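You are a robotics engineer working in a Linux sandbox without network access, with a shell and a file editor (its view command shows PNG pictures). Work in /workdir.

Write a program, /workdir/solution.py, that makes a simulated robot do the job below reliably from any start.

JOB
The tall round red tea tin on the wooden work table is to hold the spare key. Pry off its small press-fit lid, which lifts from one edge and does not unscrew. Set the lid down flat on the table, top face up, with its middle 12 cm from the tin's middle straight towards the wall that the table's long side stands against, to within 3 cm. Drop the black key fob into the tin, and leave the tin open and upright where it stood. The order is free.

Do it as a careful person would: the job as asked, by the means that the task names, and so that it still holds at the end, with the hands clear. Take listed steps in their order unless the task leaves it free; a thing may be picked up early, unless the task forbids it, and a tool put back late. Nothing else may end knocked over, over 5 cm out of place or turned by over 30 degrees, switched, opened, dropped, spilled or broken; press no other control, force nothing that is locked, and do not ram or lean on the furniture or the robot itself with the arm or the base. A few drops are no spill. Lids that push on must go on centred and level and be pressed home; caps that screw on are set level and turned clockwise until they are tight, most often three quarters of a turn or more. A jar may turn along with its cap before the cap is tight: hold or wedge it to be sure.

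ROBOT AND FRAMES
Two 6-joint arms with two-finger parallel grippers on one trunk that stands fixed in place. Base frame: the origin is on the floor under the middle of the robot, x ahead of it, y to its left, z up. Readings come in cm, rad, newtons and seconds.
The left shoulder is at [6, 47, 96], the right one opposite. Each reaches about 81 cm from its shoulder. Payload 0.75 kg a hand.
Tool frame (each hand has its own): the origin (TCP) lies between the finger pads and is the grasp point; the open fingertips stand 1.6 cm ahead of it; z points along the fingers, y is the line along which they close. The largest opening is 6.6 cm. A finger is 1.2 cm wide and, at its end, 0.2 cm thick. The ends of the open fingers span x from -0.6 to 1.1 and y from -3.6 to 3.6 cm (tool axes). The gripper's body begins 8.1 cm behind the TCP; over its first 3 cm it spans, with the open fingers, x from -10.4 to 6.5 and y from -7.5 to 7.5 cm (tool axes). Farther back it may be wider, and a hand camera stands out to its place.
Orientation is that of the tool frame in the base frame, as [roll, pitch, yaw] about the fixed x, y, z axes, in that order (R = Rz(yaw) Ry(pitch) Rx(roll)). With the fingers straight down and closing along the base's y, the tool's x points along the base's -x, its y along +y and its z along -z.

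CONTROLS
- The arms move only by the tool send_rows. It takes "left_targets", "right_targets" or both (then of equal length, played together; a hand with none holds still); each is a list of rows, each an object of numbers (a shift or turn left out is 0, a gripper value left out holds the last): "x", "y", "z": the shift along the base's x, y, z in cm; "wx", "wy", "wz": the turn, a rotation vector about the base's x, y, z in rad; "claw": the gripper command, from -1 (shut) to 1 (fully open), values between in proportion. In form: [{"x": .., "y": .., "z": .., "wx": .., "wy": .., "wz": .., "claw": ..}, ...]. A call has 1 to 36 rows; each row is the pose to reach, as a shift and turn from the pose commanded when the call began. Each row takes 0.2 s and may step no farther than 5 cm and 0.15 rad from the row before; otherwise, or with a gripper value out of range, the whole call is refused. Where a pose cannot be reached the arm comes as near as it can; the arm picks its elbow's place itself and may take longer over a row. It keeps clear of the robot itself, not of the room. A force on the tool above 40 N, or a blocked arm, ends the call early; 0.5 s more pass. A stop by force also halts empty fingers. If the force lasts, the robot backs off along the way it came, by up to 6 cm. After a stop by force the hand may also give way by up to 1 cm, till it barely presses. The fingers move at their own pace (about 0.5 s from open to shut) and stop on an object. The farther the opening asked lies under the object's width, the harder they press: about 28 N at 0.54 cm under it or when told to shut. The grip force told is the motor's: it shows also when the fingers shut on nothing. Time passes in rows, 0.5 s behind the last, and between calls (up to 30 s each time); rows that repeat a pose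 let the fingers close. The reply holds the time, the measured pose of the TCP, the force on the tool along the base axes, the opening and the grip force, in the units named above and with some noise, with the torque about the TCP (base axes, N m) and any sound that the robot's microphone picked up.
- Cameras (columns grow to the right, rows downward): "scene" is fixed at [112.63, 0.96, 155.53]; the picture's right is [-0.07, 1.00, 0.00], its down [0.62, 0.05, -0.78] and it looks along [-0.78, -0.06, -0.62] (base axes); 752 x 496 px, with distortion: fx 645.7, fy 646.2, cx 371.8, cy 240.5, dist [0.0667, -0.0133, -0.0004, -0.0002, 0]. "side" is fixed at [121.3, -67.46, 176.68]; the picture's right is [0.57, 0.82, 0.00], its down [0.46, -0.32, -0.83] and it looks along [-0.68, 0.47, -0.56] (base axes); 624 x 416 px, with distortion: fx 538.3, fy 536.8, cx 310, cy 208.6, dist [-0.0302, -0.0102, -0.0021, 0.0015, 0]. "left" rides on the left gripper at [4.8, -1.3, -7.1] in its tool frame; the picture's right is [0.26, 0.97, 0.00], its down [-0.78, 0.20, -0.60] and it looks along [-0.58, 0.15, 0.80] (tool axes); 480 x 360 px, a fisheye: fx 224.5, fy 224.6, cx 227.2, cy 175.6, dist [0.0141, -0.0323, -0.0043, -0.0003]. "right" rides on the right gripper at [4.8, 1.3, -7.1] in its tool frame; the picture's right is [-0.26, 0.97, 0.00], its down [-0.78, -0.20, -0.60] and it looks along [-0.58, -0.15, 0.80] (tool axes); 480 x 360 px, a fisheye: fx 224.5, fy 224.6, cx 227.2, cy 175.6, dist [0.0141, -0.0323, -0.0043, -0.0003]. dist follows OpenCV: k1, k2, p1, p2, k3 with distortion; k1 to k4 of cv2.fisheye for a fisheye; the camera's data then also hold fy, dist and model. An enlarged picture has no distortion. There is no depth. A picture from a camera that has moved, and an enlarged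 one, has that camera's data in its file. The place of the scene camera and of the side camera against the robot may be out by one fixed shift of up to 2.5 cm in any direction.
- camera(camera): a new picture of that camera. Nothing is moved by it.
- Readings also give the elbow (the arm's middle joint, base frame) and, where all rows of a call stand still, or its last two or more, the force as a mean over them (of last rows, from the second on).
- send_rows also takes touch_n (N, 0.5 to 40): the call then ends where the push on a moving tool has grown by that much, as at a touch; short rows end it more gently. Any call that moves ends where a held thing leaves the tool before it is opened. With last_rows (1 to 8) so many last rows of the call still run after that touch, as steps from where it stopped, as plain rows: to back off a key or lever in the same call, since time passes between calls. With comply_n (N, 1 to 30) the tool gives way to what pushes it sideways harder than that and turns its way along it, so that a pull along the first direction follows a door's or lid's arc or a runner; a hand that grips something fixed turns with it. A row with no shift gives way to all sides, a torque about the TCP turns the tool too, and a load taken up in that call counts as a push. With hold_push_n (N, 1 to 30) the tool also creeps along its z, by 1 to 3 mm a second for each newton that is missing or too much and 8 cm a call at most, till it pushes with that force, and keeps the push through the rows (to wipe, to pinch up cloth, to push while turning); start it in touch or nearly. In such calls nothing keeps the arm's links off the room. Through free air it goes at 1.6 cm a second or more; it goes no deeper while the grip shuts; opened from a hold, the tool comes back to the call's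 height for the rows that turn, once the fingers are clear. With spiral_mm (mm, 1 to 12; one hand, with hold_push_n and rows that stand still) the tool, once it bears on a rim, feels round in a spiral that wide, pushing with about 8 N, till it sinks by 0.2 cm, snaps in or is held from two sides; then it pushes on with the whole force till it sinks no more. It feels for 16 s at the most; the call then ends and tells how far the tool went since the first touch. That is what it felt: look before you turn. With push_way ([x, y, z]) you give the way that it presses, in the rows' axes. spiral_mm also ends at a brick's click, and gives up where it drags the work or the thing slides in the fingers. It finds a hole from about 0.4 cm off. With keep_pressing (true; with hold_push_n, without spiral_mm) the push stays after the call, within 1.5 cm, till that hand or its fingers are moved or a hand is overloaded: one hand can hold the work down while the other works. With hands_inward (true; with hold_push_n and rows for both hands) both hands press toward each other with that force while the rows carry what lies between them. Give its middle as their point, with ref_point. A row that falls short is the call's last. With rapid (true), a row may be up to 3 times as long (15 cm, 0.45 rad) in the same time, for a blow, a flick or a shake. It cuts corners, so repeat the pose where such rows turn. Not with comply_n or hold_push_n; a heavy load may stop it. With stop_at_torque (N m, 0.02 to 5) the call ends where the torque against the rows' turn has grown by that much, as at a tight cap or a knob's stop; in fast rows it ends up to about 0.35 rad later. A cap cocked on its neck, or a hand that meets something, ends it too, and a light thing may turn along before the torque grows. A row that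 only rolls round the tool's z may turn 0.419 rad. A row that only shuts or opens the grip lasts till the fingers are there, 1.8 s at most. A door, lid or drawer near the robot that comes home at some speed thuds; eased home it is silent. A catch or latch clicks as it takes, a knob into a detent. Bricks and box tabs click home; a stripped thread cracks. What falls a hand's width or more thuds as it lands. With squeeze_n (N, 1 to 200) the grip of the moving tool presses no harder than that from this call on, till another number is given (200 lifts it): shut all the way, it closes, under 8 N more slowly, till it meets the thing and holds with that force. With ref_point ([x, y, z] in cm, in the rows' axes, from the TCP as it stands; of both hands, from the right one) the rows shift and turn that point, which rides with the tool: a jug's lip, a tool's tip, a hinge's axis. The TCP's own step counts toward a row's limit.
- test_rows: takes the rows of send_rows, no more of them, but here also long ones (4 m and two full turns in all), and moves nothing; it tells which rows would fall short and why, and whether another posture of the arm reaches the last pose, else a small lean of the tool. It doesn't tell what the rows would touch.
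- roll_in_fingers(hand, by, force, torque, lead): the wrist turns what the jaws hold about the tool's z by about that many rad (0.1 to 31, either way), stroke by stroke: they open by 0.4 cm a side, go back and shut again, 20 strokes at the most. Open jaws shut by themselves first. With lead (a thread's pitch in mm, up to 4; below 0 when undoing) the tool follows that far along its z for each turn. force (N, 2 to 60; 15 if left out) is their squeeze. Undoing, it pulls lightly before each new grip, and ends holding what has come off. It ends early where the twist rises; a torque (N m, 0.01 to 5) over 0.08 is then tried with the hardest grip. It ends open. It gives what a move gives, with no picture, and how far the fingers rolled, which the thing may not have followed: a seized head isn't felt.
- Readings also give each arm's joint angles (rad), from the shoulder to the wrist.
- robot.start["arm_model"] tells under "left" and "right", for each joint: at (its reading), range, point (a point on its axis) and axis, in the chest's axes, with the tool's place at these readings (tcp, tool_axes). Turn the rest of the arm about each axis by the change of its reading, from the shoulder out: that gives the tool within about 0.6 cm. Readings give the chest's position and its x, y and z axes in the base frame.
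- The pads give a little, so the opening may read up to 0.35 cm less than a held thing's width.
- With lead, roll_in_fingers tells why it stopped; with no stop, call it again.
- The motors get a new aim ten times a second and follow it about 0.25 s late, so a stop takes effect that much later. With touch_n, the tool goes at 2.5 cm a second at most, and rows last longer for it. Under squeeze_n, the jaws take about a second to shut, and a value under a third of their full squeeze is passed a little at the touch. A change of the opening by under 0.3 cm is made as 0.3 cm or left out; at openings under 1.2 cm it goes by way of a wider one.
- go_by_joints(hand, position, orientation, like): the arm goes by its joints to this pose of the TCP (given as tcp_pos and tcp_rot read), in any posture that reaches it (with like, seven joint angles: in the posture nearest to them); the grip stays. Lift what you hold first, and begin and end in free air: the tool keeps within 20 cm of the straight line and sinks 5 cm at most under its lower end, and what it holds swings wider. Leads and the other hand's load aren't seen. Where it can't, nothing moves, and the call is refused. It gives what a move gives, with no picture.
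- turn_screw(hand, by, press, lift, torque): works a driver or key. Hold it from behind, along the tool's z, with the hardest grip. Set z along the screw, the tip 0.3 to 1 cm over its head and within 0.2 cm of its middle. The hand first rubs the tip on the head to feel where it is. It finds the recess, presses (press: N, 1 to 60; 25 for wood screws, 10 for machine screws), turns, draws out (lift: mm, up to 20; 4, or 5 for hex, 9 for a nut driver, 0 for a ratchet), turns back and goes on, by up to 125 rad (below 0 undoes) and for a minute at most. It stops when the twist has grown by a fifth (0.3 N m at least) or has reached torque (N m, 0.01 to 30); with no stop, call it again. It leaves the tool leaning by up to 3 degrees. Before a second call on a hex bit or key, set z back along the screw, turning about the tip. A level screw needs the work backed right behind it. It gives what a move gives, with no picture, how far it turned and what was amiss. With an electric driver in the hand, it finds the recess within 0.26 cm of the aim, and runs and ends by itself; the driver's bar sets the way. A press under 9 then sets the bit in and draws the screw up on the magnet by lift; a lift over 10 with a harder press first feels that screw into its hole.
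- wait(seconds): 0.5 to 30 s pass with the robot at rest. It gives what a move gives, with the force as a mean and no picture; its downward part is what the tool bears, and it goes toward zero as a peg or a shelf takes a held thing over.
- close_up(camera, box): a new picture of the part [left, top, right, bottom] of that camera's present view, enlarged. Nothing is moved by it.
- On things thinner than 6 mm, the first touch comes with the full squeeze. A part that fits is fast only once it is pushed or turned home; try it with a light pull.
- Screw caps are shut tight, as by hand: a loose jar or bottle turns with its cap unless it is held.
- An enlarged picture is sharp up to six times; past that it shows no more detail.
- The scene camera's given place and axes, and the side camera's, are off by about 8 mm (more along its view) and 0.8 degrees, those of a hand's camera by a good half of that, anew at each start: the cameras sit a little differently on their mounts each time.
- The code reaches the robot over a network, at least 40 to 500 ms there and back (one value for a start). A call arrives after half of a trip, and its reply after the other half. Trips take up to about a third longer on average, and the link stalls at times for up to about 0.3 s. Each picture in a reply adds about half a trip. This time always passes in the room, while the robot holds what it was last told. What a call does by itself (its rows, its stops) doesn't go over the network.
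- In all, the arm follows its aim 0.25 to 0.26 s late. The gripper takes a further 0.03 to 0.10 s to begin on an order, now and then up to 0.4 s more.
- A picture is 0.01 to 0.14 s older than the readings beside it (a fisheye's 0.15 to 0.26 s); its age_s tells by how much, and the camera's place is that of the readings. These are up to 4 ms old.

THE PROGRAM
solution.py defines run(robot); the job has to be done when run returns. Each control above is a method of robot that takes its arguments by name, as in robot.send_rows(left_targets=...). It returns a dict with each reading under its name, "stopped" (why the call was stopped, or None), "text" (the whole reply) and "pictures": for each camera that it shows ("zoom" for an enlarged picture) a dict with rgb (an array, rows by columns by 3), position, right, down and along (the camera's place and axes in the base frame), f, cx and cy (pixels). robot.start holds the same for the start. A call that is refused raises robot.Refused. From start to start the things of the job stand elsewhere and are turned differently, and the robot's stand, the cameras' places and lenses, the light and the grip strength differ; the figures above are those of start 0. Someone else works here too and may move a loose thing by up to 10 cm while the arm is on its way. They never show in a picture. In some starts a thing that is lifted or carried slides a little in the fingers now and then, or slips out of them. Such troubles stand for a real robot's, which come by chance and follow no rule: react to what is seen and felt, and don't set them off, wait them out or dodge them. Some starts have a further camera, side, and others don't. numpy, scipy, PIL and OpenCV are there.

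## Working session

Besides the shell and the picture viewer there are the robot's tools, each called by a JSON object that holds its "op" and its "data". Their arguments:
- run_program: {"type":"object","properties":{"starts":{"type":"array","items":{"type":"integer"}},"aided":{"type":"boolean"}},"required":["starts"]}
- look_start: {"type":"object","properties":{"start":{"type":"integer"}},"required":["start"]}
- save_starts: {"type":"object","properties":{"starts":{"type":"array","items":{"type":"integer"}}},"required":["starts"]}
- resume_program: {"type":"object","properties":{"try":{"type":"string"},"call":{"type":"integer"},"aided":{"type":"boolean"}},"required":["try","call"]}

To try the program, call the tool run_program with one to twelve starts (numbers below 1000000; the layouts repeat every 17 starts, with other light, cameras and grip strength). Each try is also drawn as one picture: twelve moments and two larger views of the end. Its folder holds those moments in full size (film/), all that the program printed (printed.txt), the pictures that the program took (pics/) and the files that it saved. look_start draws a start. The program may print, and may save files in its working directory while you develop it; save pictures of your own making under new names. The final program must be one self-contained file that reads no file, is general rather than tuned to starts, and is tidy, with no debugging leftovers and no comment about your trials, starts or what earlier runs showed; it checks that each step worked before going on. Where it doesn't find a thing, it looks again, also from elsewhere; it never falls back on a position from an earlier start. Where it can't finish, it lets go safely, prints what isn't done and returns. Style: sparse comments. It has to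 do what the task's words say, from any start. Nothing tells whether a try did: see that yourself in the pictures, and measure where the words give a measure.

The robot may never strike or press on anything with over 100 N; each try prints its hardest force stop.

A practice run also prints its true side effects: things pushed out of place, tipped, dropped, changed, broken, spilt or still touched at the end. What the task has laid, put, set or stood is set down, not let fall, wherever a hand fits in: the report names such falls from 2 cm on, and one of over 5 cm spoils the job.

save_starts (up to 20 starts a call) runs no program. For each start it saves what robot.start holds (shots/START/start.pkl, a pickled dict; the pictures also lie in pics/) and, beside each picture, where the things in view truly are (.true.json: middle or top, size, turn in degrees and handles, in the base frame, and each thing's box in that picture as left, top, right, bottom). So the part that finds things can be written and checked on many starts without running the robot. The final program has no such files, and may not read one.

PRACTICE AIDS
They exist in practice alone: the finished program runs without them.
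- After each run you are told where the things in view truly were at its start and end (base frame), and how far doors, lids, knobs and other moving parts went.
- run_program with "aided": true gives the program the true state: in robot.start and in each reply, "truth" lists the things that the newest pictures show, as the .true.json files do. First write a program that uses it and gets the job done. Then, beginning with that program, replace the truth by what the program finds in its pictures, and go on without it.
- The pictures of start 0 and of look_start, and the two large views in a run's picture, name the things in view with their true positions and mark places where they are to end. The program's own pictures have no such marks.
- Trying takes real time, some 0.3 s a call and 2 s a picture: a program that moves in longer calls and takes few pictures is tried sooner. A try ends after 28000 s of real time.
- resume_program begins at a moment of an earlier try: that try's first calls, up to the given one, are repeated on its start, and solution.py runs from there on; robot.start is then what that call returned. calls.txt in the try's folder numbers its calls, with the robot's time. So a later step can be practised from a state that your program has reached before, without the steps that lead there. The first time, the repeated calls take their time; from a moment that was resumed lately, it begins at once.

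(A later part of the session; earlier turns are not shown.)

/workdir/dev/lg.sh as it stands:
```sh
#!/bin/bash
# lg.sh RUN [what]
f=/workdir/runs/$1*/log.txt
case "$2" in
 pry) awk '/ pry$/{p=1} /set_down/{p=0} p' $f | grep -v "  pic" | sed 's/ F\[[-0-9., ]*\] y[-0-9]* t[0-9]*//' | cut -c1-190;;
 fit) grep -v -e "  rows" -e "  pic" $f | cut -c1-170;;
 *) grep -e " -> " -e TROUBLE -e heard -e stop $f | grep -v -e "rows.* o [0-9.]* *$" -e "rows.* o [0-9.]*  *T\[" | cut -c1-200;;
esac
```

{"op": "run_program", "data": {"starts": [17,18,20,21,22,27], "aided": true}}

```text
start 17: the program ran to its end; ended at 123 s after 104 calls; force stops 0; side effects: none; picture: runs/014_start17/film.png
truly, at the start (base frame, cm): round red tea caddy middle [55.7, 17.8, 87.3], turned -180.0 degrees; round red tea caddy lid middle [55.7, 17.8, 95.9], turned -180.0 degrees; work table top [105.0, 40.5, 78.0], turned -180.0 degrees; key fob middle [47.1, 1.0, 78.7], turned -63.0 degrees; round caddy top [55.7, 17.8, 78.4], turned -180.0 degrees
truly, at the end (base frame, cm): round red tea caddy middle [56.0, 17.9, 87.3], turned -178.0 degrees; round red tea caddy lid middle [55.7, 29.7, 79.1], turned 148.0 degrees; work table top [105.0, 40.5, 78.0], turned -180.0 degrees; key fob middle [55.8, 18.3, 81.3], turned 63.0 degrees; round caddy top [56.0, 17.9, 78.4], turned -178.0 degrees
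truly, parts that move: bristles turns from -50 (shut) to 50 (open) degrees: -0.9 at the start, -0.9 to -0.9 on the way, -0.9 at the end; bristles turns from -50 (shut) to 50 (open) degrees: 0 at the start, 0 to 0 on the way, 0 at the end; bristles turns from -50 (shut) to 50 (open) degrees: -0.9 at the start, -0.9 to -0.9 on the way, -0.9 at the end; left work table drawer slides from 0 (shut) to 330 (open) mm: 0 at the start, 0 to 0 on the way, 0 at the end; bristles turns from -50 (shut) to 50 (open) degrees: 0 at the start, 0 to 0 on the way, 0 at the end; bristles turns from -50 (shut) to 50 (open) degrees: -0.9 at the start, -0.9 to -0.9 on the way, -0.9 at the end; bristles turns from -50 (shut) to 50 (open) degrees: 0 at the start, 0 to 0 on the way, 0 at the end; bristles turns from -50 (shut) to 50 (open) degrees: -0.9 at the start, -0.9 to -0.9 on the way, -0.9 at the end
Done.

start 18: the program ran to its end; ended at 294 s after 222 calls; force stops 0; side effects: none; picture: runs/014_start18/film.png
truly, at the start (base frame, cm): round red tea caddy middle [56.2, 12.1, 87.3], turned -180.0 degrees; round red tea caddy lid middle [56.2, 12.1, 95.9], turned -180.0 degrees; work table top [100.0, 35.5, 78.0], turned -180.0 degrees; key fob middle [35.3, 7.9, 78.7], turned 145.0 degrees; round caddy top [56.2, 12.1, 78.4], turned -180.0 degrees
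truly, at the end (base frame, cm): round red tea caddy middle [56.3, 12.2, 87.3], turned 177.0 degrees; round red tea caddy lid middle [57.5, 23.8, 79.1], turned 159.0 degrees; work table top [100.0, 35.5, 78.0], turned -180.0 degrees; round caddy top [56.3, 12.2, 78.4], turned 177.0 degrees
truly, parts that move: bristles turns from -50 (shut) to 50 (open) degrees: -0.9 at the start, -0.9 to -0.9 on the way, -0.9 at the end; bristles turns from -50 (shut) to 50 (open) degrees: 0 at the start, 0 to 0 on the way, 0 at the end; bristles turns from -50 (shut) to 50 (open) degrees: -0.9 at the start, -0.9 to -0.9 on the way, -0.9 at the end; left work table drawer slides from 0 (shut) to 330 (open) mm: 0 at the start, 0 to 0 on the way, 0 at the end; bristles turns from -50 (shut) to 50 (open) degrees: 0 at the start, 0 to 0 on the way, 0 at the end; bristles turns from -50 (shut) to 50 (open) degrees: -0.9 at the start, -0.9 to -0.9 on the way, -0.9 at the end; bristles turns from -50 (shut) to 50 (open) degrees: 0 at the start, 0 to 0 on the way, 0 at the end; bristles turns from -50 (shut) to 50 (open) degrees: -0.9 at the start, -0.9 to -0.9 on the way, -0.9 at the end
Done.

start 20: the program ran to its end; ended at 169 s after 136 calls; force stops 0; side effects: none; picture: runs/014_start20/film.png
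truly, at the start (base frame, cm): round red tea caddy middle [35.7, 21.2, 87.3], turned -180.0 degrees; round red tea caddy lid middle [35.7, 21.2, 95.9], turned -180.0 degrees; work table top [100.0, 35.5, 78.0], turned -180.0 degrees; key fob middle [37.8, 7.8, 78.7], turned 70.0 degrees; round caddy top [35.7, 21.2, 78.4], turned -180.0 degrees
truly, at the end (base frame, cm): round red tea caddy middle [35.9, 21.3, 87.3], turned -179.0 degrees; round red tea caddy lid middle [36.3, 34.3, 79.1], turned -163.0 degrees; work table top [100.0, 35.5, 78.0], turned -180.0 degrees; key fob middle [35.7, 22.8, 82.7], turned -83.0 degrees; round caddy top [35.9, 21.3, 78.4], turned -179.0 degrees
truly, parts that move: bristles turns from -50 (shut) to 50 (open) degrees: -0.9 at the start, -0.9 to -0.9 on the way, -0.9 at the end; bristles turns from -50 (shut) to 50 (open) degrees: 0 at the start, 0 to 0 on the way, 0 at the end; bristles turns from -50 (shut) to 50 (open) degrees: -0.9 at the start, -0.9 to -0.9 on the way, -0.9 at the end; bristles turns from -50 (shut) to 50 (open) degrees: 0 at the start, 0 to 0 on the way, 0 at the end; bristles turns from -50 (shut) to 50 (open) degrees: -0.9 at the start, -0.9 to -0.9 on the way, -0.9 at the end; bristles turns from -50 (shut) to 50 (open) degrees: 0 at the start, 0 to 0 on the way, 0 at the end; bristles turns from -50 (shut) to 50 (open) degrees: -0.9 at the start, -0.9 to -0.9 on the way, -0.9 at the end; bristles turns from -50 (shut) to 50 (open) degrees: 0 at the start, 0 to 0 on the way, 0 at the end
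Trying again: the fob is not where it was
Done.

start 21: the program ran to its end; ended at 332 s after 251 calls; force stops 0; side effects: none; picture: runs/014_start21/film.png
truly, at the start (base frame, cm): round red tea caddy middle [59.6, 22.3, 87.3], turned -180.0 degrees; round red tea caddy lid middle [59.6, 22.3, 95.9], turned -180.0 degrees; work table top [100.0, 40.5, 78.0], turned -180.0 degrees; key fob middle [37.3, 1.6, 78.7], turned 44.0 degrees
truly, at the end (base frame, cm): round red tea caddy middle [59.6, 21.7, 87.3], turned 177.0 degrees; round red tea caddy lid middle [61.6, 32.7, 79.1], turned 142.0 degrees; work table top [100.0, 40.5, 78.0], turned -180.0 degrees; key fob middle [71.6, 1.3, 78.9], turned 15.0 degrees
truly, parts that move: bristles turns from -50 (shut) to 50 (open) degrees: -0.9 at the start, -0.9 to -0.9 on the way, -0.9 at the end; bristles turns from -50 (shut) to 50 (open) degrees: 0 at the start, 0 to 0 on the way, 0 at the end; bristles turns from -50 (shut) to 50 (open) degrees: -0.9 at the start, -0.9 to -0.9 on the way, -0.9 at the end; bristles turns from -50 (shut) to 50 (open) degrees: 0 at the start, 0 to 0 on the way, 0 at the end; bristles turns from -50 (shut) to 50 (open) degrees: -0.9 at the start, -0.9 to -0.9 on the way, -0.9 at the end; left work table drawer slides from 0 (shut) to 330 (open) mm: 0 at the start, 0 to 0 on the way, 0 at the end; bristles turns from -50 (shut) to 50 (open) degrees: 0 at the start, 0 to 0 on the way, 0 at the end; bristles turns from -50 (shut) to 50 (open) degrees: -0.9 at the start, -0.9 to -0.9 on the way, -0.9 at the end
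Trying again: neither arm can take the fob to the tin
Trying again: neither arm can take the fob to the tin
Trying again: neither arm can take the fob to the tin
Trying again: neither arm can take the fob to the tin
Trying again: neither arm can take the fob to the tin
Trying again: neither arm can take the fob to the tin
Trying again: neither arm can take the fob to the tin
Trying again: neither arm can take the fob to the tin
Done.

start 22: the program ran to its end; ended at 133 s after 104 calls; force stops 0; side effects: none; picture: runs/014_start22/film.png
truly, at the start (base frame, cm): round red tea caddy middle [52.7, 9.2, 87.3], turned -180.0 degrees; round red tea caddy lid middle [52.7, 9.2, 95.9], turned -180.0 degrees; work table top [105.0, 35.5, 78.0], turned -180.0 degrees; key fob middle [48.5, -0.5, 78.7], turned 17.0 degrees; round caddy top [52.7, 9.2, 78.4], turned -180.0 degrees
truly, at the end (base frame, cm): round red tea caddy middle [52.6, 9.1, 87.3], turned -178.0 degrees; round red tea caddy lid middle [52.9, 21.4, 79.1], turned 154.0 degrees; work table top [105.0, 35.5, 78.0], turned -180.0 degrees; round caddy top [52.6, 9.1, 78.4], turned -178.0 degrees
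truly, parts that move: bristles turns from -50 (shut) to 50 (open) degrees: -0.9 at the start, -0.9 to -0.9 on the way, -0.9 at the end; bristles turns from -50 (shut) to 50 (open) degrees: 0 at the start, 0 to 0 on the way, 0 at the end; left work table drawer slides from 0 (shut) to 330 (open) mm: 0 at the start, 0 to 0 on the way, 0 at the end; bristles turns from -50 (shut) to 50 (open) degrees: -0.9 at the start, -0.9 to -0.9 on the way, -0.9 at the end; bristles turns from -50 (shut) to 50 (open) degrees: 0 at the start, 0 to 0 on the way, 0 at the end; bristles turns from -50 (shut) to 50 (open) degrees: -0.9 at the start, -0.9 to -0.9 on the way, -0.9 at the end; bristles turns from -50 (shut) to 50 (open) degrees: 0 at the start, 0 to 0 on the way, 0 at the end; bristles turns from -50 (shut) to 50 (open) degrees: -0.9 at the start, -0.9 to -0.9 on the way, -0.9 at the end
Done.

start 27: the program ran to its end; ended at 384 s after 307 calls; force stops 11, the hardest at 47 N; side effects: none; picture: runs/014_start27/film.png
truly, at the start (base frame, cm): round red tea caddy middle [55.8, 2.6, 87.3], turned 135.0 degrees; round red tea caddy lid middle [55.8, 2.6, 95.9], turned 135.0 degrees; work table top [117.0, -24.4, 78.0], turned 135.0 degrees; key fob middle [43.0, -17.5, 78.7], turned -4.0 degrees
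truly, at the end (base frame, cm): round red tea caddy middle [56.1, 4.8, 87.3], turned 132.0 degrees; round red tea caddy lid middle [64.2, 13.1, 79.1], turned 101.0 degrees; work table top [117.0, -24.4, 78.0], turned 135.0 degrees; key fob middle [43.0, -17.5, 78.7], turned -4.0 degrees; round caddy top [56.1, 4.8, 78.4], turned 132.0 degrees
truly, parts that move: bristles turns from -50 (shut) to 50 (open) degrees: -0.9 at the start, -0.9 to -0.9 on the way, -0.9 at the end; bristles turns from -50 (shut) to 50 (open) degrees: -0.9 at the start, -0.9 to -0.9 on the way, -0.9 at the end; left work table drawer slides from 0 (shut) to 330 (open) mm: 0 at the start, 0 to 0 on the way, 0 at the end; bristles turns from -50 (shut) to 50 (open) degrees: 0 at the start, 0 to 0 on the way, 0 at the end; bristles turns from -50 (shut) to 50 (open) degrees: -0.9 at the start, -0.9 to -0.9 on the way, -0.9 at the end; bristles turns from -50 (shut) to 50 (open) degrees: 0 at the start, 0 to 0 on the way, 0 at the end; bristles turns from -50 (shut) to 50 (open) degrees: -0.9 at the start, -0.9 to -0.9 on the way, -0.9 at the end; bristles turns from -50 (shut) to 50 (open) degrees: 0 at the start, 0 to 0 on the way, 0 at the end
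Trying again: the right arm stopped: stopped in row 1 (right hand): the force on the tool passed its limit at 40 N (the readings are from after the stop); the commanded pose is now the measured one
Trying again: the right arm stopped: stopped in row 1 (right hand): the force on the tool passed its limit at 40 N (the readings are from after the stop); the commanded pose is now the measured one
Trying again: the right arm stopped: stopped in row 1 (right hand): the force on the tool passed its limit at 40 N (the readings are from after the stop); the commanded pose is now the measured one
Trying again: the right arm stopped: stopped in row 1 (right hand): the force on the tool passed its limit at 40 N (the readings are from after the stop); the commanded pose is now the measured one
Trying again: the right arm stopped: stopped in row 1 (right hand): the force on the tool passed its limit at 40 N (the readings are from after the stop); the commanded pose is now the measured one
Trying again: the right arm stopped: stopped in row 1 (right hand): the force on the tool passed its limit at 40 N (the readings are from after the stop); the commanded pose is now the measured one
Trying again: the right arm stopped: stopped in row 1 (right hand): the force on the tool passed its limit at 47 N (the readings are from after the stop); the commanded pose is now the measured one
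Trying again: the right arm stopped: stopped in row 1 (right hand): the force on the tool passed its limit at 40 N (the readings are from after the stop); the commanded pose is now the measured one
Trying again: the right arm stopped: stopped in row 1 (right hand): the force on the tool passed its limit at 40 N (the readings are from after the stop); the commanded pose is now the measured one
Trying again: the right arm stopped: stopped in row 1 (right hand): the force on the tool passed its limit at 45 N (the readings are from after the stop); the commanded pose is now the measured one
Trying again: the right arm stopped: stopped in row 1 (right hand): the force on the tool passed its limit at 40 N (the readings are from after the stop); the commanded pose is now the measured one
Not done: the fob is not in the tin
```

```bash
cd /workdir; for s in 18 21 27; do echo == $s; dev/lg.sh 014_start$s | cut -c1-220 | head -42; done
```

```text
== 18
  11    3.5 survey -> tin [56.84 10.75 95.61] lid False goal [56.84 22.75 79.1 ] fob [37.91  5.37 78.53] wall [-0.  1.] 64
  11    3.5 plan_lid -> ('left', array([-1.05,  0.65,  0.  ]), (np.float64(-1.3089969389957472),)) 0.3s
  35   36.8   rows l 2 [-0.07 -0.18 -0.5 ]  -> [56.4  12.2  96.19] [-3.02  0.74  2.15] F [-19.  10.  24.] o 5.28  heard: pop T[56.4, 12.2, 87.3] y177 t0 L[56.5, 12.3, 96.0] y176 t2 F[35.3, 7.9, 78.7] 
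  66   79.3 survey -> tin [56.33 12.   95.85] lid [57.77 26.34 79.06] goal [56.32 24.   79.1 ] fob [37.12  6.67 78.54] wall [-0.  1.] 64
  66   79.3 plan_fob -> ('left', array([3.14, 0.2 , 0.  ]), ()) 0.1s
  93  120.6   rows l 3 [0 0 0] 1 -> [54.91 11.46 98.87] [-3.13 -1.37 -0.02] F [-2.  1. -1.] o 6.6  heard: thud 
 110  148.5 survey -> tin [56.62 11.83 96.07] lid [57.79 26.34 79.02] goal [56.62 23.83 79.1 ] fob None wall [-0.  1.] 64
 110  148.5 plan_lid -> ('left', array([-1.31,  0.5 ,  0.  ]), (np.float64(-1.3089969389957472),)) 0.5s
 149  199.0 survey -> tin [56.89 11.65 96.25] lid [57.6  26.06 79.06] goal [56.88 23.65 79.1 ] fob None wall [-0.  1.] 64
 149  199.0 plan_lid -> ('left', array([-1.57,  0.5 ,  0.  ]), (np.float64(-1.5707963267948966),)) 0.4s
 185  248.1 survey -> tin [57.19 11.46 96.47] lid [58.65 26.15 79.06] goal [57.18 23.46 79.1 ] fob None wall [-0.  1.] 64
 185  248.1 plan_lid -> ('left', array([-1.31,  0.5 ,  0.  ]), (np.float64(-1.3089969389957472),)) 0.5s
 222  286.1 survey -> tin [57.46 11.29 96.65] lid [58.8  23.26 79.22] goal [57.45 23.29 79.1 ] fob None wall [-0.  1.] 64
== 21
  11    1.9 survey -> tin [57.61 21.54 97.17] lid False goal [57.67 33.54 79.1 ] fob [33.69 -0.14 78.84] wall [0. 1.] 68
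  11    1.9 plan_lid -> ('left', array([-1.05,  0.5 ,  0.  ]), (np.float64(-1.5707963267948966),)) 0.4s
  19   21.0   rows l 3 [0 0 0] -1 -> [59.62 22.07 97.4 ] [3.12 0.53 2.09] F [-10.   2.   2.] o 5.28  heard: pop 
  21   23.1   rows l 1 [-0.22  0.12 -0.5 ]  -> [59.77 21.94 97.31] [3.11 0.55 2.09] F [16. -4. 16.] o 5.25  heard: snap T[59.7, 22.2, 87.4] y180 t1 L[59.8, 22.0, 96.0] y-180 t1 F[37.3, 1.6, 78.7] y44 
  30   33.3   rows l 2 [0.21 0.34 0.  ]  -> [59.62 21.96 97.08] [2.92 0.6  2.01] F [10. -8. 24.] o 5.28  heard: pop T[59.7, 22.3, 87.3] y180 t0 L[59.6, 22.3, 96.0] y178 t5 F[37.3, 1.6, 78.7] y44 t0
  51   62.1 survey -> tin [59.44 22.08 97.42] lid [58.87 34.29 79.58] goal [59.5  34.08 79.1 ] fob [35.29  0.37 78.86] wall [0. 1.] 68
  51   62.1 plan_fob -> ('left', array([3.14, 0.3 , 0.  ]), ()) 0.5s
 119  157.6   rows l 3 [0 0 0] 1 -> [56.58 25.85 94.03] [ 3.06 -1.19 -0.97] F [2. 1. 5.] o 6.58  heard: thud 
 127  169.6 survey -> tin [59.67 21.34 97.62] lid [59.06 34.24 79.71] goal [59.72 33.34 79.1 ] fob [70.08  0.61 78.78] wall [0. 1.] 68
 127  169.6 plan_fob -> None 0.0s
 127  169.6 drop_fob TROUBLE neither arm can take the fob to the tin
 133  169.6 survey -> tin [59.9  21.26 97.81] lid [60.01 33.89 79.55] goal [59.95 33.26 79.1 ] fob [70.22  0.54 78.82] wall [0. 1.] 68
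 133  169.6 plan_fob -> None 0.0s
 133  169.6 drop_fob TROUBLE neither arm can take the fob to the tin
 139  169.6 survey -> tin [60.14 21.17 98.  ] lid [60.25 33.84 79.71] goal [60.19 33.17 79.1 ] fob [70.37  0.49 78.85] wall [0. 1.] 68
 139  169.6 plan_fob -> None 0.0s
 139  169.6 drop_fob TROUBLE neither arm can take the fob to the tin
 145  169.6 survey -> tin [60.37 21.1  98.17] lid [60.54 33.79 79.79] goal [60.42 33.1  79.1 ] fob [70.51  0.43 78.87] wall [0. 1.] 68
 145  169.6 plan_fob -> None 0.0s
 145  169.6 drop_fob TROUBLE neither arm can take the fob to the tin
 151  169.6 survey -> tin [60.57 21.04 98.32] lid [60.79 33.75 79.86] goal [60.62 33.04 79.1 ] fob [70.62  0.39 78.89] wall [0. 1.] 68
 151  169.6 plan_fob -> None 0.0s
 151  169.6 drop_fob TROUBLE neither arm can take the fob to the tin
 157  169.6 survey -> tin [60.76 20.98 98.46] lid [60.77 33.75 79.88] goal [60.81 32.98 79.1 ] fob [70.73  0.35 78.9 ] wall [0. 1.] 68
 157  169.6 plan_fob -> None 0.0s
 157  169.6 drop_fob TROUBLE neither arm can take the fob to the tin
 177  230.8 survey -> tin [60.95 20.92 98.6 ] lid [59.45 33.3  78.7 ] goal [61.   32.92 79.1 ] fob [70.84  0.31 78.9 ] wall [0. 1.] 68
 177  230.8 plan_fob -> None 0.0s
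 177  230.8 drop_fob TROUBLE neither arm can take the fob to the tin
 183  230.8 survey -> tin [61.12 20.88 98.73] lid [61.34 33.64 79.94] goal [61.18 32.88 79.1 ] fob [70.94  0.27 78.91] wall [0. 1.] 68
 183  230.8 plan_fob -> None 0.0s
 183  230.8 drop_fob TROUBLE neither arm can take the fob to the tin
 207  273.9 survey -> tin [61.29 20.83 98.84] lid [59.48 33.28 78.7 ] goal [61.34 32.83 79.1 ] fob None wall [0. 1.] 68
 207  273.9 plan_lid -> ('left', array([-1.31,  0.5 ,  0.  ]), (np.float64(-1.3089969389957472),)) 0.5s
 251  331.7 survey -> tin [61.45 20.8  98.94] lid [62.11 31.93 79.44] goal [61.5 32.8 79.1] fob None wall [0. 1.] 68
== 27
  14   11.1 survey -> tin [57.48  2.38 95.77] lid False goal [65.95 10.88 79.1 ] fob [ 43.65 -18.2   78.3 ] wall [0.71 0.71] 92
  14   11.1 plan_lid -> ('left', array([-0.52,  0.8 ,  0.  ]), (np.float64(-1.0471975511965976),)) 0.1s
  50   53.1   rows l 2 [0.39 0.59 0.  ]  -> [55.98  3.7  96.64] [2.78 0.89 2.34] F [  1. -10.  19.] o 5.38  heard: pop T[56.0, 2.8, 87.3] y134 t0 L[55.9, 2.7, 96.2] y133 t8 F[43.0, -17.5, 78.7] y-4 t0
  73   84.8 survey -> tin [56.34  5.38 96.11] lid [64.81 13.25 78.76] goal [64.81 13.88 79.1 ] fob [ 42.05 -17.35  78.42] wall [0.71 0.71] 92
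  73   84.8 plan_fob -> ('right', array([3.14, 0.1 , 0.  ]), ()) 0.4s
  94  110.4   rows r 1 [-0.09 -0.14 -0.22]  -> [ 41.4  -17.4   79.63] [3.14 0.07 3.1 ] F [2. 4. 1.] o 6.58 stopped in row 1 (right hand): the force on the tool passed its limit at 40 N (the readings a
  94  110.4 take TROUBLE the right arm stopped: stopped in row 1 (right hand): the force on the tool passed its limit at 40 N (the readings are from after the stop); the commanded pose is now the meas
  94  110.4 drop_fob TROUBLE the right arm stopped: stopped in row 1 (right hand): the force on the tool passed its limit at 40 N (the readings are from after the stop); the commanded pose is now the 
 101  118.1 survey -> tin [56.52  4.9  96.49] lid [64.99 12.88 79.04] goal [64.99 13.4  79.1 ] fob [ 42.2  -17.79  78.7 ] wall [0.71 0.71] 92
 101  118.1 plan_fob -> ('right', array([3.14, 0.1 , 0.  ]), ()) 0.2s
 111  134.3   rows r 1 [ 0.34  0.03 -0.26]  -> [ 40.97 -17.74  79.59] [3.14 0.06 3.09] F [5. 7. 6.] o 6.59 stopped in row 1 (right hand): the force on the tool passed its limit at 40 N (the readings a
 111  134.3 take TROUBLE the right arm stopped: stopped in row 1 (right hand): the force on the tool passed its limit at 40 N (the readings are from after the stop); the commanded pose is now the meas
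 111  134.3 drop_fob TROUBLE the right arm stopped: stopped in row 1 (right hand): the force on the tool passed its limit at 40 N (the readings are from after the stop); the commanded pose is now the 
 118  141.8 survey -> tin [56.7   4.45 96.85] lid [65.16 12.52 79.29] goal [65.16 12.95 79.1 ] fob [ 42.16 -18.01  78.65] wall [0.71 0.71] 92
 118  141.8 plan_fob -> ('right', array([3.14, 0.1 , 0.  ]), ()) 0.2s
 129  158.5   rows r 1 [ 0.02 -0.06 -0.3 ]  -> [ 41.29 -17.55  79.63] [3.14 0.06 3.1 ] F [4. 4. 6.] o 6.59 stopped in row 1 (right hand): the force on the tool passed its limit at 40 N (the readings a
 129  158.5 take TROUBLE the right arm stopped: stopped in row 1 (right hand): the force on the tool passed its limit at 40 N (the readings are from after the stop); the commanded pose is now the meas
 129  158.5 drop_fob TROUBLE the right arm stopped: stopped in row 1 (right hand): the force on the tool passed its limit at 40 N (the readings are from after the stop); the commanded pose is now the 
 138  166.4 survey -> tin [56.87  4.01 97.19] lid [65.27 11.4  78.66] goal [65.34 12.51 79.1 ] fob [ 42.21 -18.33  78.76] wall [0.71 0.71] 92
 138  166.4 plan_fob -> ('right', array([3.14, 0.1 , 0.  ]), ()) 0.3s
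 156  190.1   rows r 1 [-0.24 -0.1  -0.19]  -> [ 41.55 -17.52  79.62] [3.14 0.07 3.1 ] F [4. 4. 2.] o 6.58 stopped in row 1 (right hand): the force on the tool passed its limit at 40 N (the readings a
 156  190.1 take TROUBLE the right arm stopped: stopped in row 1 (right hand): the force on the tool passed its limit at 40 N (the readings are from after the stop); the commanded pose is now the meas
 156  190.1 drop_fob TROUBLE the right arm stopped: stopped in row 1 (right hand): the force on the tool passed its limit at 40 N (the readings are from after the stop); the commanded pose is now the 
 163  197.8 survey -> tin [57.04  3.58 97.52] lid [65.48 11.86 79.75] goal [65.5  12.08 79.1 ] fob [ 42.27 -18.64  78.87] wall [0.71 0.71] 92
 163  197.8 plan_fob -> ('right', array([3.14, 0.1 , 0.  ]), ()) 0.2s
 172  212.7   rows r 1 [ 0.07 -0.07 -0.34]  -> [ 41.21 -17.6   79.59] [3.14 0.06 3.09] F [5. 5. 5.] o 6.59 stopped in row 1 (right hand): the force on the tool passed its limit at 40 N (the readings a
 172  212.7 take TROUBLE the right arm stopped: stopped in row 1 (right hand): the force on the tool passed its limit at 40 N (the readings are from after the stop); the commanded pose is now the meas
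 172  212.7 drop_fob TROUBLE the right arm stopped: stopped in row 1 (right hand): the force on the tool passed its limit at 40 N (the readings are from after the stop); the commanded pose is now the 
 179  220.2 survey -> tin [57.19  3.19 97.82] lid [65.63 11.61 79.92] goal [65.66 11.69 79.1 ] fob [ 42.32 -18.92  78.95] wall [0.71 0.71] 92
 179  220.2 plan_fob -> ('right', array([3.14, 0.1 , 0.  ]), ()) 0.3s
 199  245.1   rows r 1 [ 0.02  0.09 -0.16]  -> [ 41.36 -17.55  79.61] [3.14 0.07 3.1 ] F [2. 4. 2.] o 6.59 stopped in row 1 (right hand): the force on the tool passed its limit at 40 N (the readings a
 199  245.1 take TROUBLE the right arm stopped: stopped in row 1 (right hand): the force on the tool passed its limit at 40 N (the readings are from after the stop); the commanded pose is now the meas
 199  245.1 drop_fob TROUBLE the right arm stopped: stopped in row 1 (right hand): the force on the tool passed its limit at 40 N (the readings are from after the stop); the commanded pose is now the 
 206  252.8 survey -> tin [57.36  2.8  98.13] lid [65.79 11.34 80.09] goal [65.83 11.3  79.1 ] fob [ 42.37 -19.2   79.04] wall [0.71 0.71] 92
 206  252.8 plan_fob -> ('right', array([3.14, 0.1 , 0.  ]), ()) 0.1s
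 221  272.7   rows r 1 [-0.27 -0.47 -0.19]  -> [ 41.27 -17.45  79.6 ] [3.14 0.07 3.1 ] F [4. 5. 7.] o 6.59 stopped in row 1 (right hand): the force on the tool passed its limit at 47 N (the readings a
 221  272.7 take TROUBLE the right arm stopped: stopped in row 1 (right hand): the force on the tool passed its limit at 47 N (the readings are from after the stop); the commanded pose is now the meas
 221  272.7 drop_fob TROUBLE the right arm stopped: stopped in row 1 (right hand): the force on the tool passed its limit at 47 N (the readings are from after the stop); the commanded pose is now the 
 230  280.4 survey -> tin [57.51  2.43 98.41] lid [66.27  8.94 79.1 ] goal [65.98 10.93 79.1 ] fob [ 42.41 -19.45  79.1 ] wall [0.71 0.71] 92
 230  280.4 plan_fob -> ('right', array([3.14, 0.1 , 0.  ]), ()) 0.2s
 239  296.5   rows r 1 [0.52 0.3  0.  ]  -> [ 41.16 -17.57  79.6 ] [-3.14  0.06  3.09] F [5. 5. 6.] o 6.59 stopped in row 1 (right hand): the force on the tool passed its limit at 40 N (the readings a
 239  296.5 take TROUBLE the right arm stopped: stopped in row 1 (right hand): the force on the tool passed its limit at 40 N (the readings are from after the stop); the commanded pose is now the meas
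```

View /workdir/runs/014_start21/film.png

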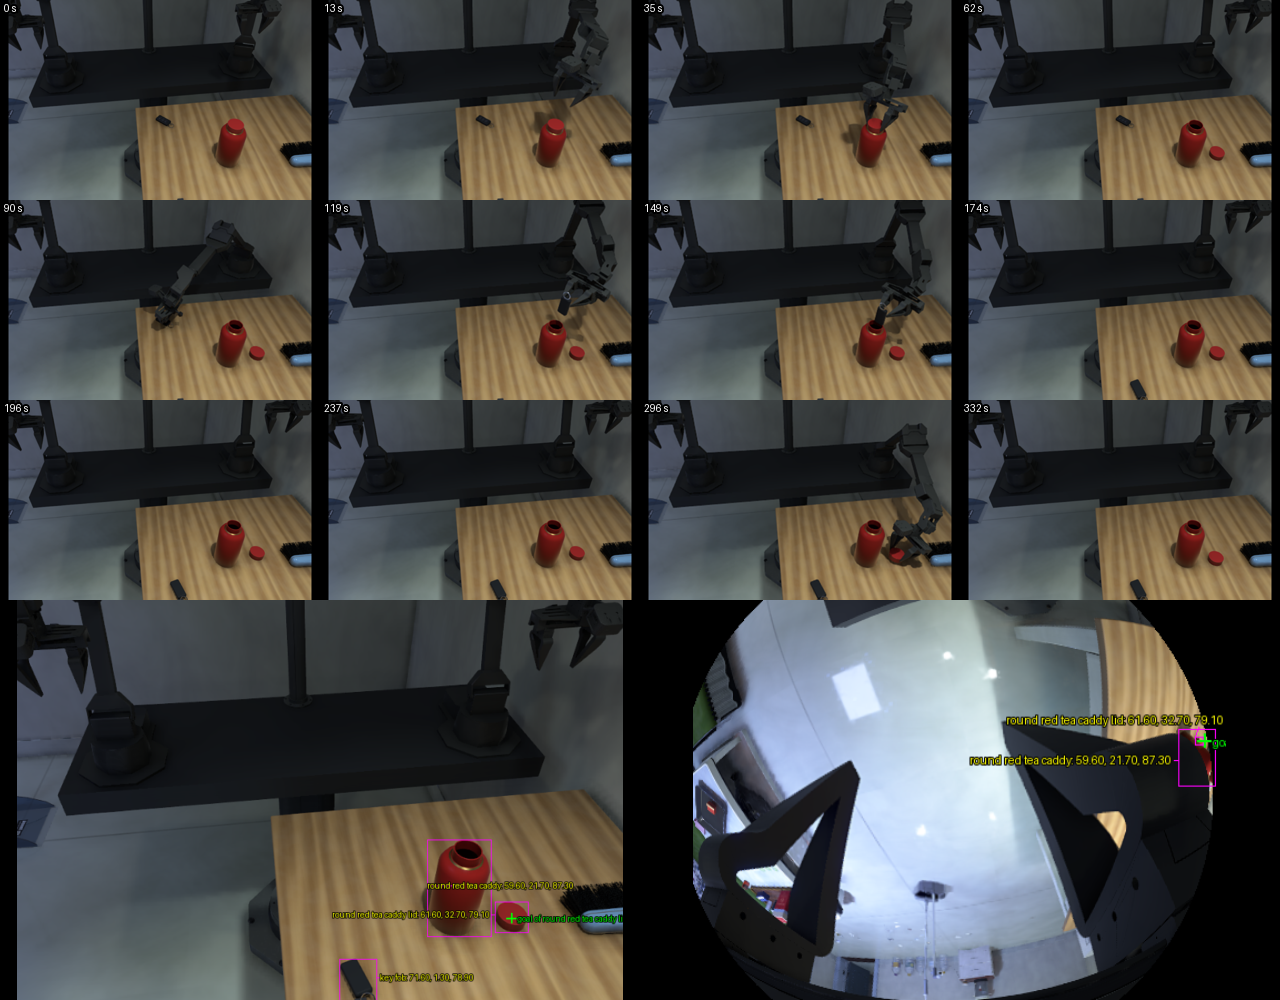

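```bash
cd /workdir; sed -n '/plan_fob ->/,/ survey$/p' runs/014_start21/log.txt | head -150 | grep -v "  pic" | cut -c1-150 | head -90
```

```text
  51   62.1 plan_fob -> ('left', array([3.14, 0.3 , 0.  ]), ()) 0.5s
  51   62.1 take
  52   73.5   rows l 29 [  7.96 -44.15 -28.19]  -> [37.37  3.41 87.86] [-3.12  0.32  0.79] F [-8. 10.  2.] o 6.6  
  53   74.5   rows l 1 [ 0.42 -0.3   0.82]  -> [37.76  3.04 88.4 ] [-3.13  0.31  0.78] F [-16.  17.  -2.] o 6.6  
  54   74.5   fit fob [36.02 -0.15 78.64] moved [ 0.73 -0.53 -0.22] up [0.01 0.03 1.  ] s 1.00 m 1.00 d 0.33
  55   77.1   rows l 5 [-0.49 -1.5  -5.45]  -> [37.37  1.48 83.41] [3.13 0.33 0.76] F [-8.  8.  4.] o 6.6  
  56   77.1   fit fob [35.9  -0.1  78.81] moved [-0.12  0.06  0.17] up [-0.    0.03  1.  ] s 1.00 m 1.00 d 0.05
  57   79.2   rows l 3 [-0.91 -0.8  -3.35]  -> [36.62  0.61 80.22] [3.1  0.32 0.77] F [ 4. -4.  5.] o 6.6  
  58   80.2   rows l 1 [ 0.03 -0.04  0.03]  -> [36.5   0.72 79.96] [3.12 0.32 0.77] F [-14.  16.   4.] o 6.6  
  59   81.2   rows l 1 [-0.   -0.09  0.11]  -> [36.49  0.71 79.97] [3.12 0.32 0.77] F [-11.  14.   2.] o 6.58  
  60   81.2   fit fob [35.94  0.02 78.87] moved [0.04 0.11 0.07] up [-0.    0.03  1.  ] s 1.00 m 0.99 d 0.04
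  61   83.0   rows l 1 [ 0.26 -0.27  1.55]  -> [36.51  0.68 79.97] [3.12 0.32 0.77] F [-1.  2. -3.] o 6.6  
  62   83.9   rows l 1 [ 0.02 -0.04  0.19]  -> [36.56  0.6  80.  ] [3.11 0.32 0.76] F [ 17. -19.  -3.] o 6.6  
  63   84.9   rows l 1 [-0.09  0.09  0.16]  -> [36.48  0.54 80.  ] [3.12 0.32 0.78] F [ 12. -14.  -6.] o 6.6  
  64   86.0   rows l 1 [0.11 0.14 0.16]  -> [36.43  0.67 80.06] [3.12 0.32 0.77] F [  9. -13.  -7.] o 6.6  
  65   87.0   rows l 1 [ 0.1  -0.03  0.1 ]  -> [36.42  0.74 80.01] [3.12 0.32 0.77] F [ 5. -8. -7.] o 6.6  
  66   88.0   rows l 1 [ 0.34 -0.36  0.43]  -> [36.63  0.6  80.24] [3.11 0.31 0.76] F [-2.  1. -7.] o 6.6  
  67   88.0   fit fob [35.94  0.02 78.87] moved [ 0. -0.  0.] up [-0.    0.03  1.  ] s 1.00 m 0.99 d 0.05
  68   90.2   rows l 3 [0 0 0] -1 -> [36.69  0.54 80.39] [3.11 0.32 0.76] F [ 4. -6.  0.] o 3.28  
  69   91.8   rows l 4 [-0.22  0.23  3.99]  -> [36.61  0.66 83.98] [3.12 0.31 0.77] F [-1.  1. -9.] o 3.28  
  70   91.8   fit fob [35.94 -0.01 82.59] moved [-0.05 -0.02  0.13] up [-0.01  0.02  1.  ] s 0.80 m 0.94 d 0.05
  71  100.6   rows l 36 [15.03 10.69 28.72]  -> [ 52.77  10.31 112.61] [-2.32 -0.18 -2.86] F [ 2. -0. -5.] o 3.28  
  72  106.6   rows l 26 [ 6.33 12.92 -8.08]  -> [ 58.64  23.39 105.47] [ 3.13 -1.2  -1.01] F [19. -3. -2.] o 3.28  
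  73  107.9   rows l 2 [ 0.03 -0.17  0.82]  -> [ 58.69  23.23 106.7 ] [-3.13 -1.26 -1.05] F [ 5. -2. -1.] o 3.28  
  74  107.9   fit fob [ 59.61  21.34 105.68] moved [ 0.2  -0.7  -0.08] up [-0.51  0.86 -0.03] s 0.75 m 0.96 d 0.04
  74  107.9   fit tin [59.38 22.51 96.59] moved [-0.06  0.43 -0.83] up [-0.01 -0.    1.  ] s 0.94 m 0.97 d 0.05
  75  110.2   rows l 2 [-0.76  1.54  2.09]  -> [ 58.29  24.68 108.58] [-3.07 -1.29 -1.11] F [18. -5. -2.] o 3.28  
  76  111.4   rows l 2 [ 0.32  0.12 -2.95]  -> [ 58.05  24.9  107.5 ] [-3.06 -1.27 -1.12] F [ 3. -1.  4.] o 3.28  
  77  112.5   rows l 1 [ 0.25 -0.3  -0.45]  -> [ 58.16  24.9  106.52] [ 3.14 -1.26 -1.03] F [-15.   1.  -3.] o 3.28  
  78  113.5   rows l 1 [ 0.25 -0.13  0.16]  -> [ 58.37  24.9  106.73] [ 3.13 -1.26 -1.03] F [-16.   2.  -2.] o 3.28  
  79  114.6   rows l 1 [-0.19 -0.18 -0.35]  -> [ 58.32  24.58 106.82] [-3.11 -1.27 -1.07] F [2. 0. 5.] o 3.28  
  80  115.6   rows l 1 [ 0.06  0.32 -0.15]  -> [ 58.23  24.64 106.52] [-3.13 -1.27 -1.06] F [ 1. -0.  4.] o 3.28  
  81  116.6   rows l 1 [0.21 0.05 0.49]  -> [ 58.32  24.73 106.43] [ 3.11 -1.26 -1.  ] F [-7.  1. -1.] o 3.28  
  82  116.6   fit fob [ 59.15  22.97 104.81] moved [-0.09  0.13 -0.6 ] up [-0.5   0.85 -0.2 ] s 0.89 m 0.78 d 0.06
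  82  116.6   fit tin [59.39 22.54 96.51] moved [ 0.    0.02 -0.08] up [-0.02  0.    1.  ] s 0.95 m 0.95 d 0.05
  83  119.0   rows l 2 [-1.2   1.13  0.6 ]  -> [ 57.91  25.83 105.55] [ 3.07 -1.25 -0.97] F [18. -4. -2.] o 3.28  
  84  119.9   rows l 1 [-0.29  0.05  0.87]  -> [ 57.58  25.95 106.43] [ 3.12 -1.27 -1.02] F [18. -3. -0.] o 3.28  
  85  119.9   fit fob [ 58.35  24.15 104.84] moved [-0.05 -0.02  0.02] up [-0.48  0.85 -0.22] s 0.89 m 0.80 d 0.06
  85  119.9   fit tin [59.42 22.54 96.59] moved [ 0.03 -0.    0.08] up [-0. -0.  1.] s 0.87 m 0.88 d 0.05
  86  122.1   rows l 2 [ 0.47 -0.33 -3.22]  -> [ 57.59  25.87 105.37] [-3.13 -1.27 -1.05] F [2. 2. 6.] o 3.28  
  87  123.3   rows l 1 [ 0.3   0.1  -0.19]  -> [ 57.76  25.82 104.67] [ 3.08 -1.26 -0.98] F [-14.   0.  -1.] o 3.28  
  88  124.3   rows l 1 [-0.44  0.03  2.  ]  -> [ 57.82  25.83 104.91] [ 3.11 -1.27 -1.01] F [14. -3. -4.] o 3.28  
  89  124.3   fit fob [ 58.67  24.   103.28] moved [ 0.07 -0.03 -0.05] up [-0.48  0.85 -0.22] s 0.89 m 0.80 d 0.07
  89  124.3   fit tin [59.42 22.54 96.57] moved [-0.    0.01 -0.02] up [-0.01 -0.    1.  ] s 0.83 m 0.90 d 0.06
  90  126.7   rows l 3 [ 0.45 -0.68 -4.9 ]  -> [ 57.74  25.17 102.27] [ 3.14 -1.28 -1.04] F [2. 1. 4.] o 3.28  
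  91  127.7   rows l 1 [ 0.38  0.36 -0.1 ]  -> [ 57.86  25.24 101.73] [ 3.08 -1.26 -0.98] F [-16.   1.   0.] o 3.28  
  92  128.7   rows l 1 [-0.06  0.11  2.46]  -> [ 58.2   25.47 102.16] [ 3.12 -1.27 -1.02] F [-2.  0. -8.] o 3.28  
  93  129.6   rows l 1 [-0.32 -0.32 -0.15]  -> [ 58.21  25.31 102.27] [ 3.12 -1.27 -1.02] F [16. -0. -5.] o 3.28  
  94  130.6   rows l 1 [-0.23 -0.01 -0.13]  -> [ 58.14  25.3  102.2 ] [ 3.12 -1.27 -1.01] F [18. -3. -3.] o 3.28  
  95  130.6   fit fob [ 59.32  22.96 101.34] moved [ 0.33 -0.51  0.77] up [-0.5   0.82 -0.28] s 0.92 m 0.74 d 0.05
  95  130.6   fit tin [59.35 22.58 96.6 ] moved [-0.06  0.04  0.04] up [-0.01  0.    1.  ] s 0.77 m 0.91 d 0.06
  96  132.6   rows l 2 [-0.83  1.12  0.01]  -> [ 57.19  26.2  102.32] [ 3.12 -1.27 -1.02] F [17. -3. -3.] o 3.28  
  97  133.7   rows l 1 [ 0.29  0.1  -2.1 ]  -> [ 57.17  26.54 102.23] [ 3.12 -1.28 -1.02] F [ 2. -2.  6.] o 3.28  
  98  134.8   rows l 1 [ 0.19 -0.36  0.09]  -> [ 57.14  26.29 101.98] [ 3.09 -1.27 -0.98] F [-12.   1.   1.] o 3.28  
  99  135.7   rows l 1 [0.13 0.03 0.25]  -> [ 57.22  26.22 101.88] [ 3.12 -1.26 -1.01] F [-10.   2.   1.] o 3.28  
 100  136.7   rows l 1 [0.01 0.21 0.37]  -> [ 57.22  26.41 102.1 ] [ 3.1  -1.27 -1.  ] F [-11.   0.   0.] o 3.28  
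 101  137.7   rows l 1 [ 0.03 -0.15  0.04]  -> [ 57.21  26.41 102.09] [ 3.11 -1.27 -1.01] F [-12.   2.  -2.] o 3.28  
 102  138.7   rows l 1 [-0.18 -0.06  2.01]  -> [ 57.32  26.29 102.42] [ 3.12 -1.28 -1.01] F [ 1.  0. -8.] o 3.28  
 103  138.7   fit fob [ 58.5   23.88 101.58] moved [-0.01 -0.06  0.01] up [-0.49  0.83 -0.29] s 0.90 m 0.78 d 0.04
 103  138.7   fit tin [59.35 22.58 96.6 ] moved [0. 0. 0.] up [-0.01  0.    1.  ] s 0.71 m 0.83 d 0.09
 104  140.8   rows l 1 [-0.05  0.42  0.03]  -> [ 57.41  26.47 102.6 ] [ 3.12 -1.28 -1.02] F [  3.  -2. -10.] o 3.28  
 105  141.8   rows l 1 [-0.21  0.09 -0.42]  -> [ 57.33  26.54 102.65] [ 3.14 -1.28 -1.04] F [17. -2. -5.] o 3.28  
 106  142.8   rows l 1 [ 0.23 -0.01 -2.18]  -> [ 57.04  26.61 101.99] [ 3.1  -1.27 -1.  ] F [6. 1. 2.] o 3.28  
 107  143.8   rows l 1 [ 0.31 -0.06  0.47]  -> [ 57.22  26.58 102.26] [ 3.1  -1.27 -0.99] F [-16.  -0.   0.] o 3.28  
 108  144.7   rows l 1 [ 0.1  -0.03  0.16]  -> [ 57.45  26.57 102.59] [ 3.1  -1.28 -1.  ] F [-15.   0.  -1.] o 3.28  
 109  145.7   rows l 1 [-0.24 -0.01 -0.34]  -> [ 57.43  26.64 102.56] [ 3.13 -1.28 -1.03] F [-5. -2.  3.] o 3.28  
 110  146.7   rows l 1 [-0.33 -0.13  1.77]  -> [ 57.27  26.53 102.6 ] [-3.14 -1.27 -1.04] F [17. -0. -5.] o 3.28  
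 111  146.7   fit fob [ 58.45  24.15 101.79] moved [-0.    0.02  0.05] up [-0.5   0.82 -0.29] s 0.91 m 0.78 d 0.04
 111  146.7   fit tin [59.4  22.55 96.57] moved [ 0.05 -0.03 -0.04] up [-0.   -0.01  1.  ] s 0.73 m 0.86 d 0.07
 112  149.4   rows l 4 [ 0.73 -1.07 -5.99]  -> [ 57.87  25.6  100.76] [-3.11 -1.32 -1.06] F [-3.  4. 16.] o 3.28  
 113  150.7   rows l 2 [-0.1  -0.13 -2.15]  -> [ 58.    25.43 100.63] [-3.08 -1.31 -1.08] F [-14.   4.  23.] o 3.28  
 114  151.9   rows l 2 [-0.26  0.05 -1.97]  -> [ 58.02  25.39 100.16] [-3.1  -1.3  -1.07] F [-16.   4.  30.] o 3.3  
 115  153.1   rows l 2 [-0.22  0.08 -1.51]  -> [58.04 25.41 99.42] [-3.12 -1.28 -1.05] F [-20.   5.  33.] o 3.3  
 116  154.1   rows l 1 [-0.23  0.04 -0.72]  -> [58.06 25.39 98.98] [-3.09 -1.28 -1.09] F [-8.  3. 38.] o 3.3  
 117  155.0   rows l 1 [-0.23  0.08 -0.33]  -> [58.02 25.41 98.93] [-3.11 -1.28 -1.07] F [ 3. -1. 39.] o 3.3  
 118  156.0   rows l 1 [-0.25  0.09  1.68]  -> [57.67 25.62 98.21] [-3.14 -1.27 -1.04] F [20. -0. 27.] o 3.3  
 119  157.6   rows l 3 [0 0 0] 1 -> [56.58 25.85 94.03] [ 3.06 -1.19 -0.97] F [2. 1. 5.] o 6.58  heard: thud 
 120  159.2   rows l 4 [ 0.03 -0.01  4.17]  -> [56.2  25.66 95.39] [ 2.98 -1.14 -0.91] F [ 0. -0. -8.] o 6.58  
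 121  161.0   rows l 5 [-0.13 -0.01  5.02]  -> [ 56.29  25.67 100.26] [ 2.98 -1.14 -0.91] F [  0.  -2. -10.] o 6.58  
 122  168.4   rows l 33 [-26.63  21.33  15.22]  -> [ 30.48  46.91 117.48] [-3.13 -0.04  3.13] F [ 1. -1. -8.] o 6.58  
 123  169.6   rows l 2 [-0.49  0.03 -1.66]  -> [ 29.76  46.98 116.34] [-3.14  0.    3.13] F [12.  0. 11.] o 6.58  
 123  169.6 survey
 127  169.6 plan_fob -> None 0.0s
 127  169.6 drop_fob TROUBLE neither arm can take the fob to the tin
 127  169.6 survey
 133  169.6 plan_fob -> None 0.0s
 133  169.6 drop_fob TROUBLE neither arm can take the fob to the tin
 133  169.6 survey
 139  169.6 plan_fob -> None 0.0s
 139  169.6 drop_fob TROUBLE neither arm can take the fob to the tin
```

```bash
cd /workdir; python3 dev/mont.py 3 0.6 1 runs/014_start21/fit0{70,74,82,95}_fob* runs/014_start21/fit111_*; cat dev/mont.py
```

```text
import cv2,glob,sys,numpy as np,os
def mont(files,out,cols=3,scale=1.0,gamma=1.0):
    ims=[]
    for f in files:
        im=cv2.imread(f)
        if gamma!=1: im=(255*(im/255.)**gamma).astype(np.uint8)
        im=cv2.resize(im,None,fx=scale,fy=scale,interpolation=cv2.INTER_AREA if scale<1 else cv2.INTER_CUBIC)
        cv2.putText(im,os.path.basename(f)[:-4],(4,14),0,.5,(0,255,255),1); ims.append(im)
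    h=max(i.shape[0] for i in ims);w=max(i.shape[1] for i in ims)
    ims=[cv2.copyMakeBorder(i,0,h-i.shape[0],0,w-i.shape[1],0) for i in ims]
    cols=min(cols,len(ims))
    while len(ims)%cols: ims.append(ims[0]*0)
    cv2.imwrite(out,np.vstack([np.hstack(ims[i:i+cols]) for i in range(0,len(ims),cols)]))
if __name__=='__main__':
    cols,scale,gamma=int(sys.argv[1]),float(sys.argv[2]),float(sys.argv[3])
    mont(sys.argv[4:],'/workdir/pics/t.png',cols,scale,gamma)
```

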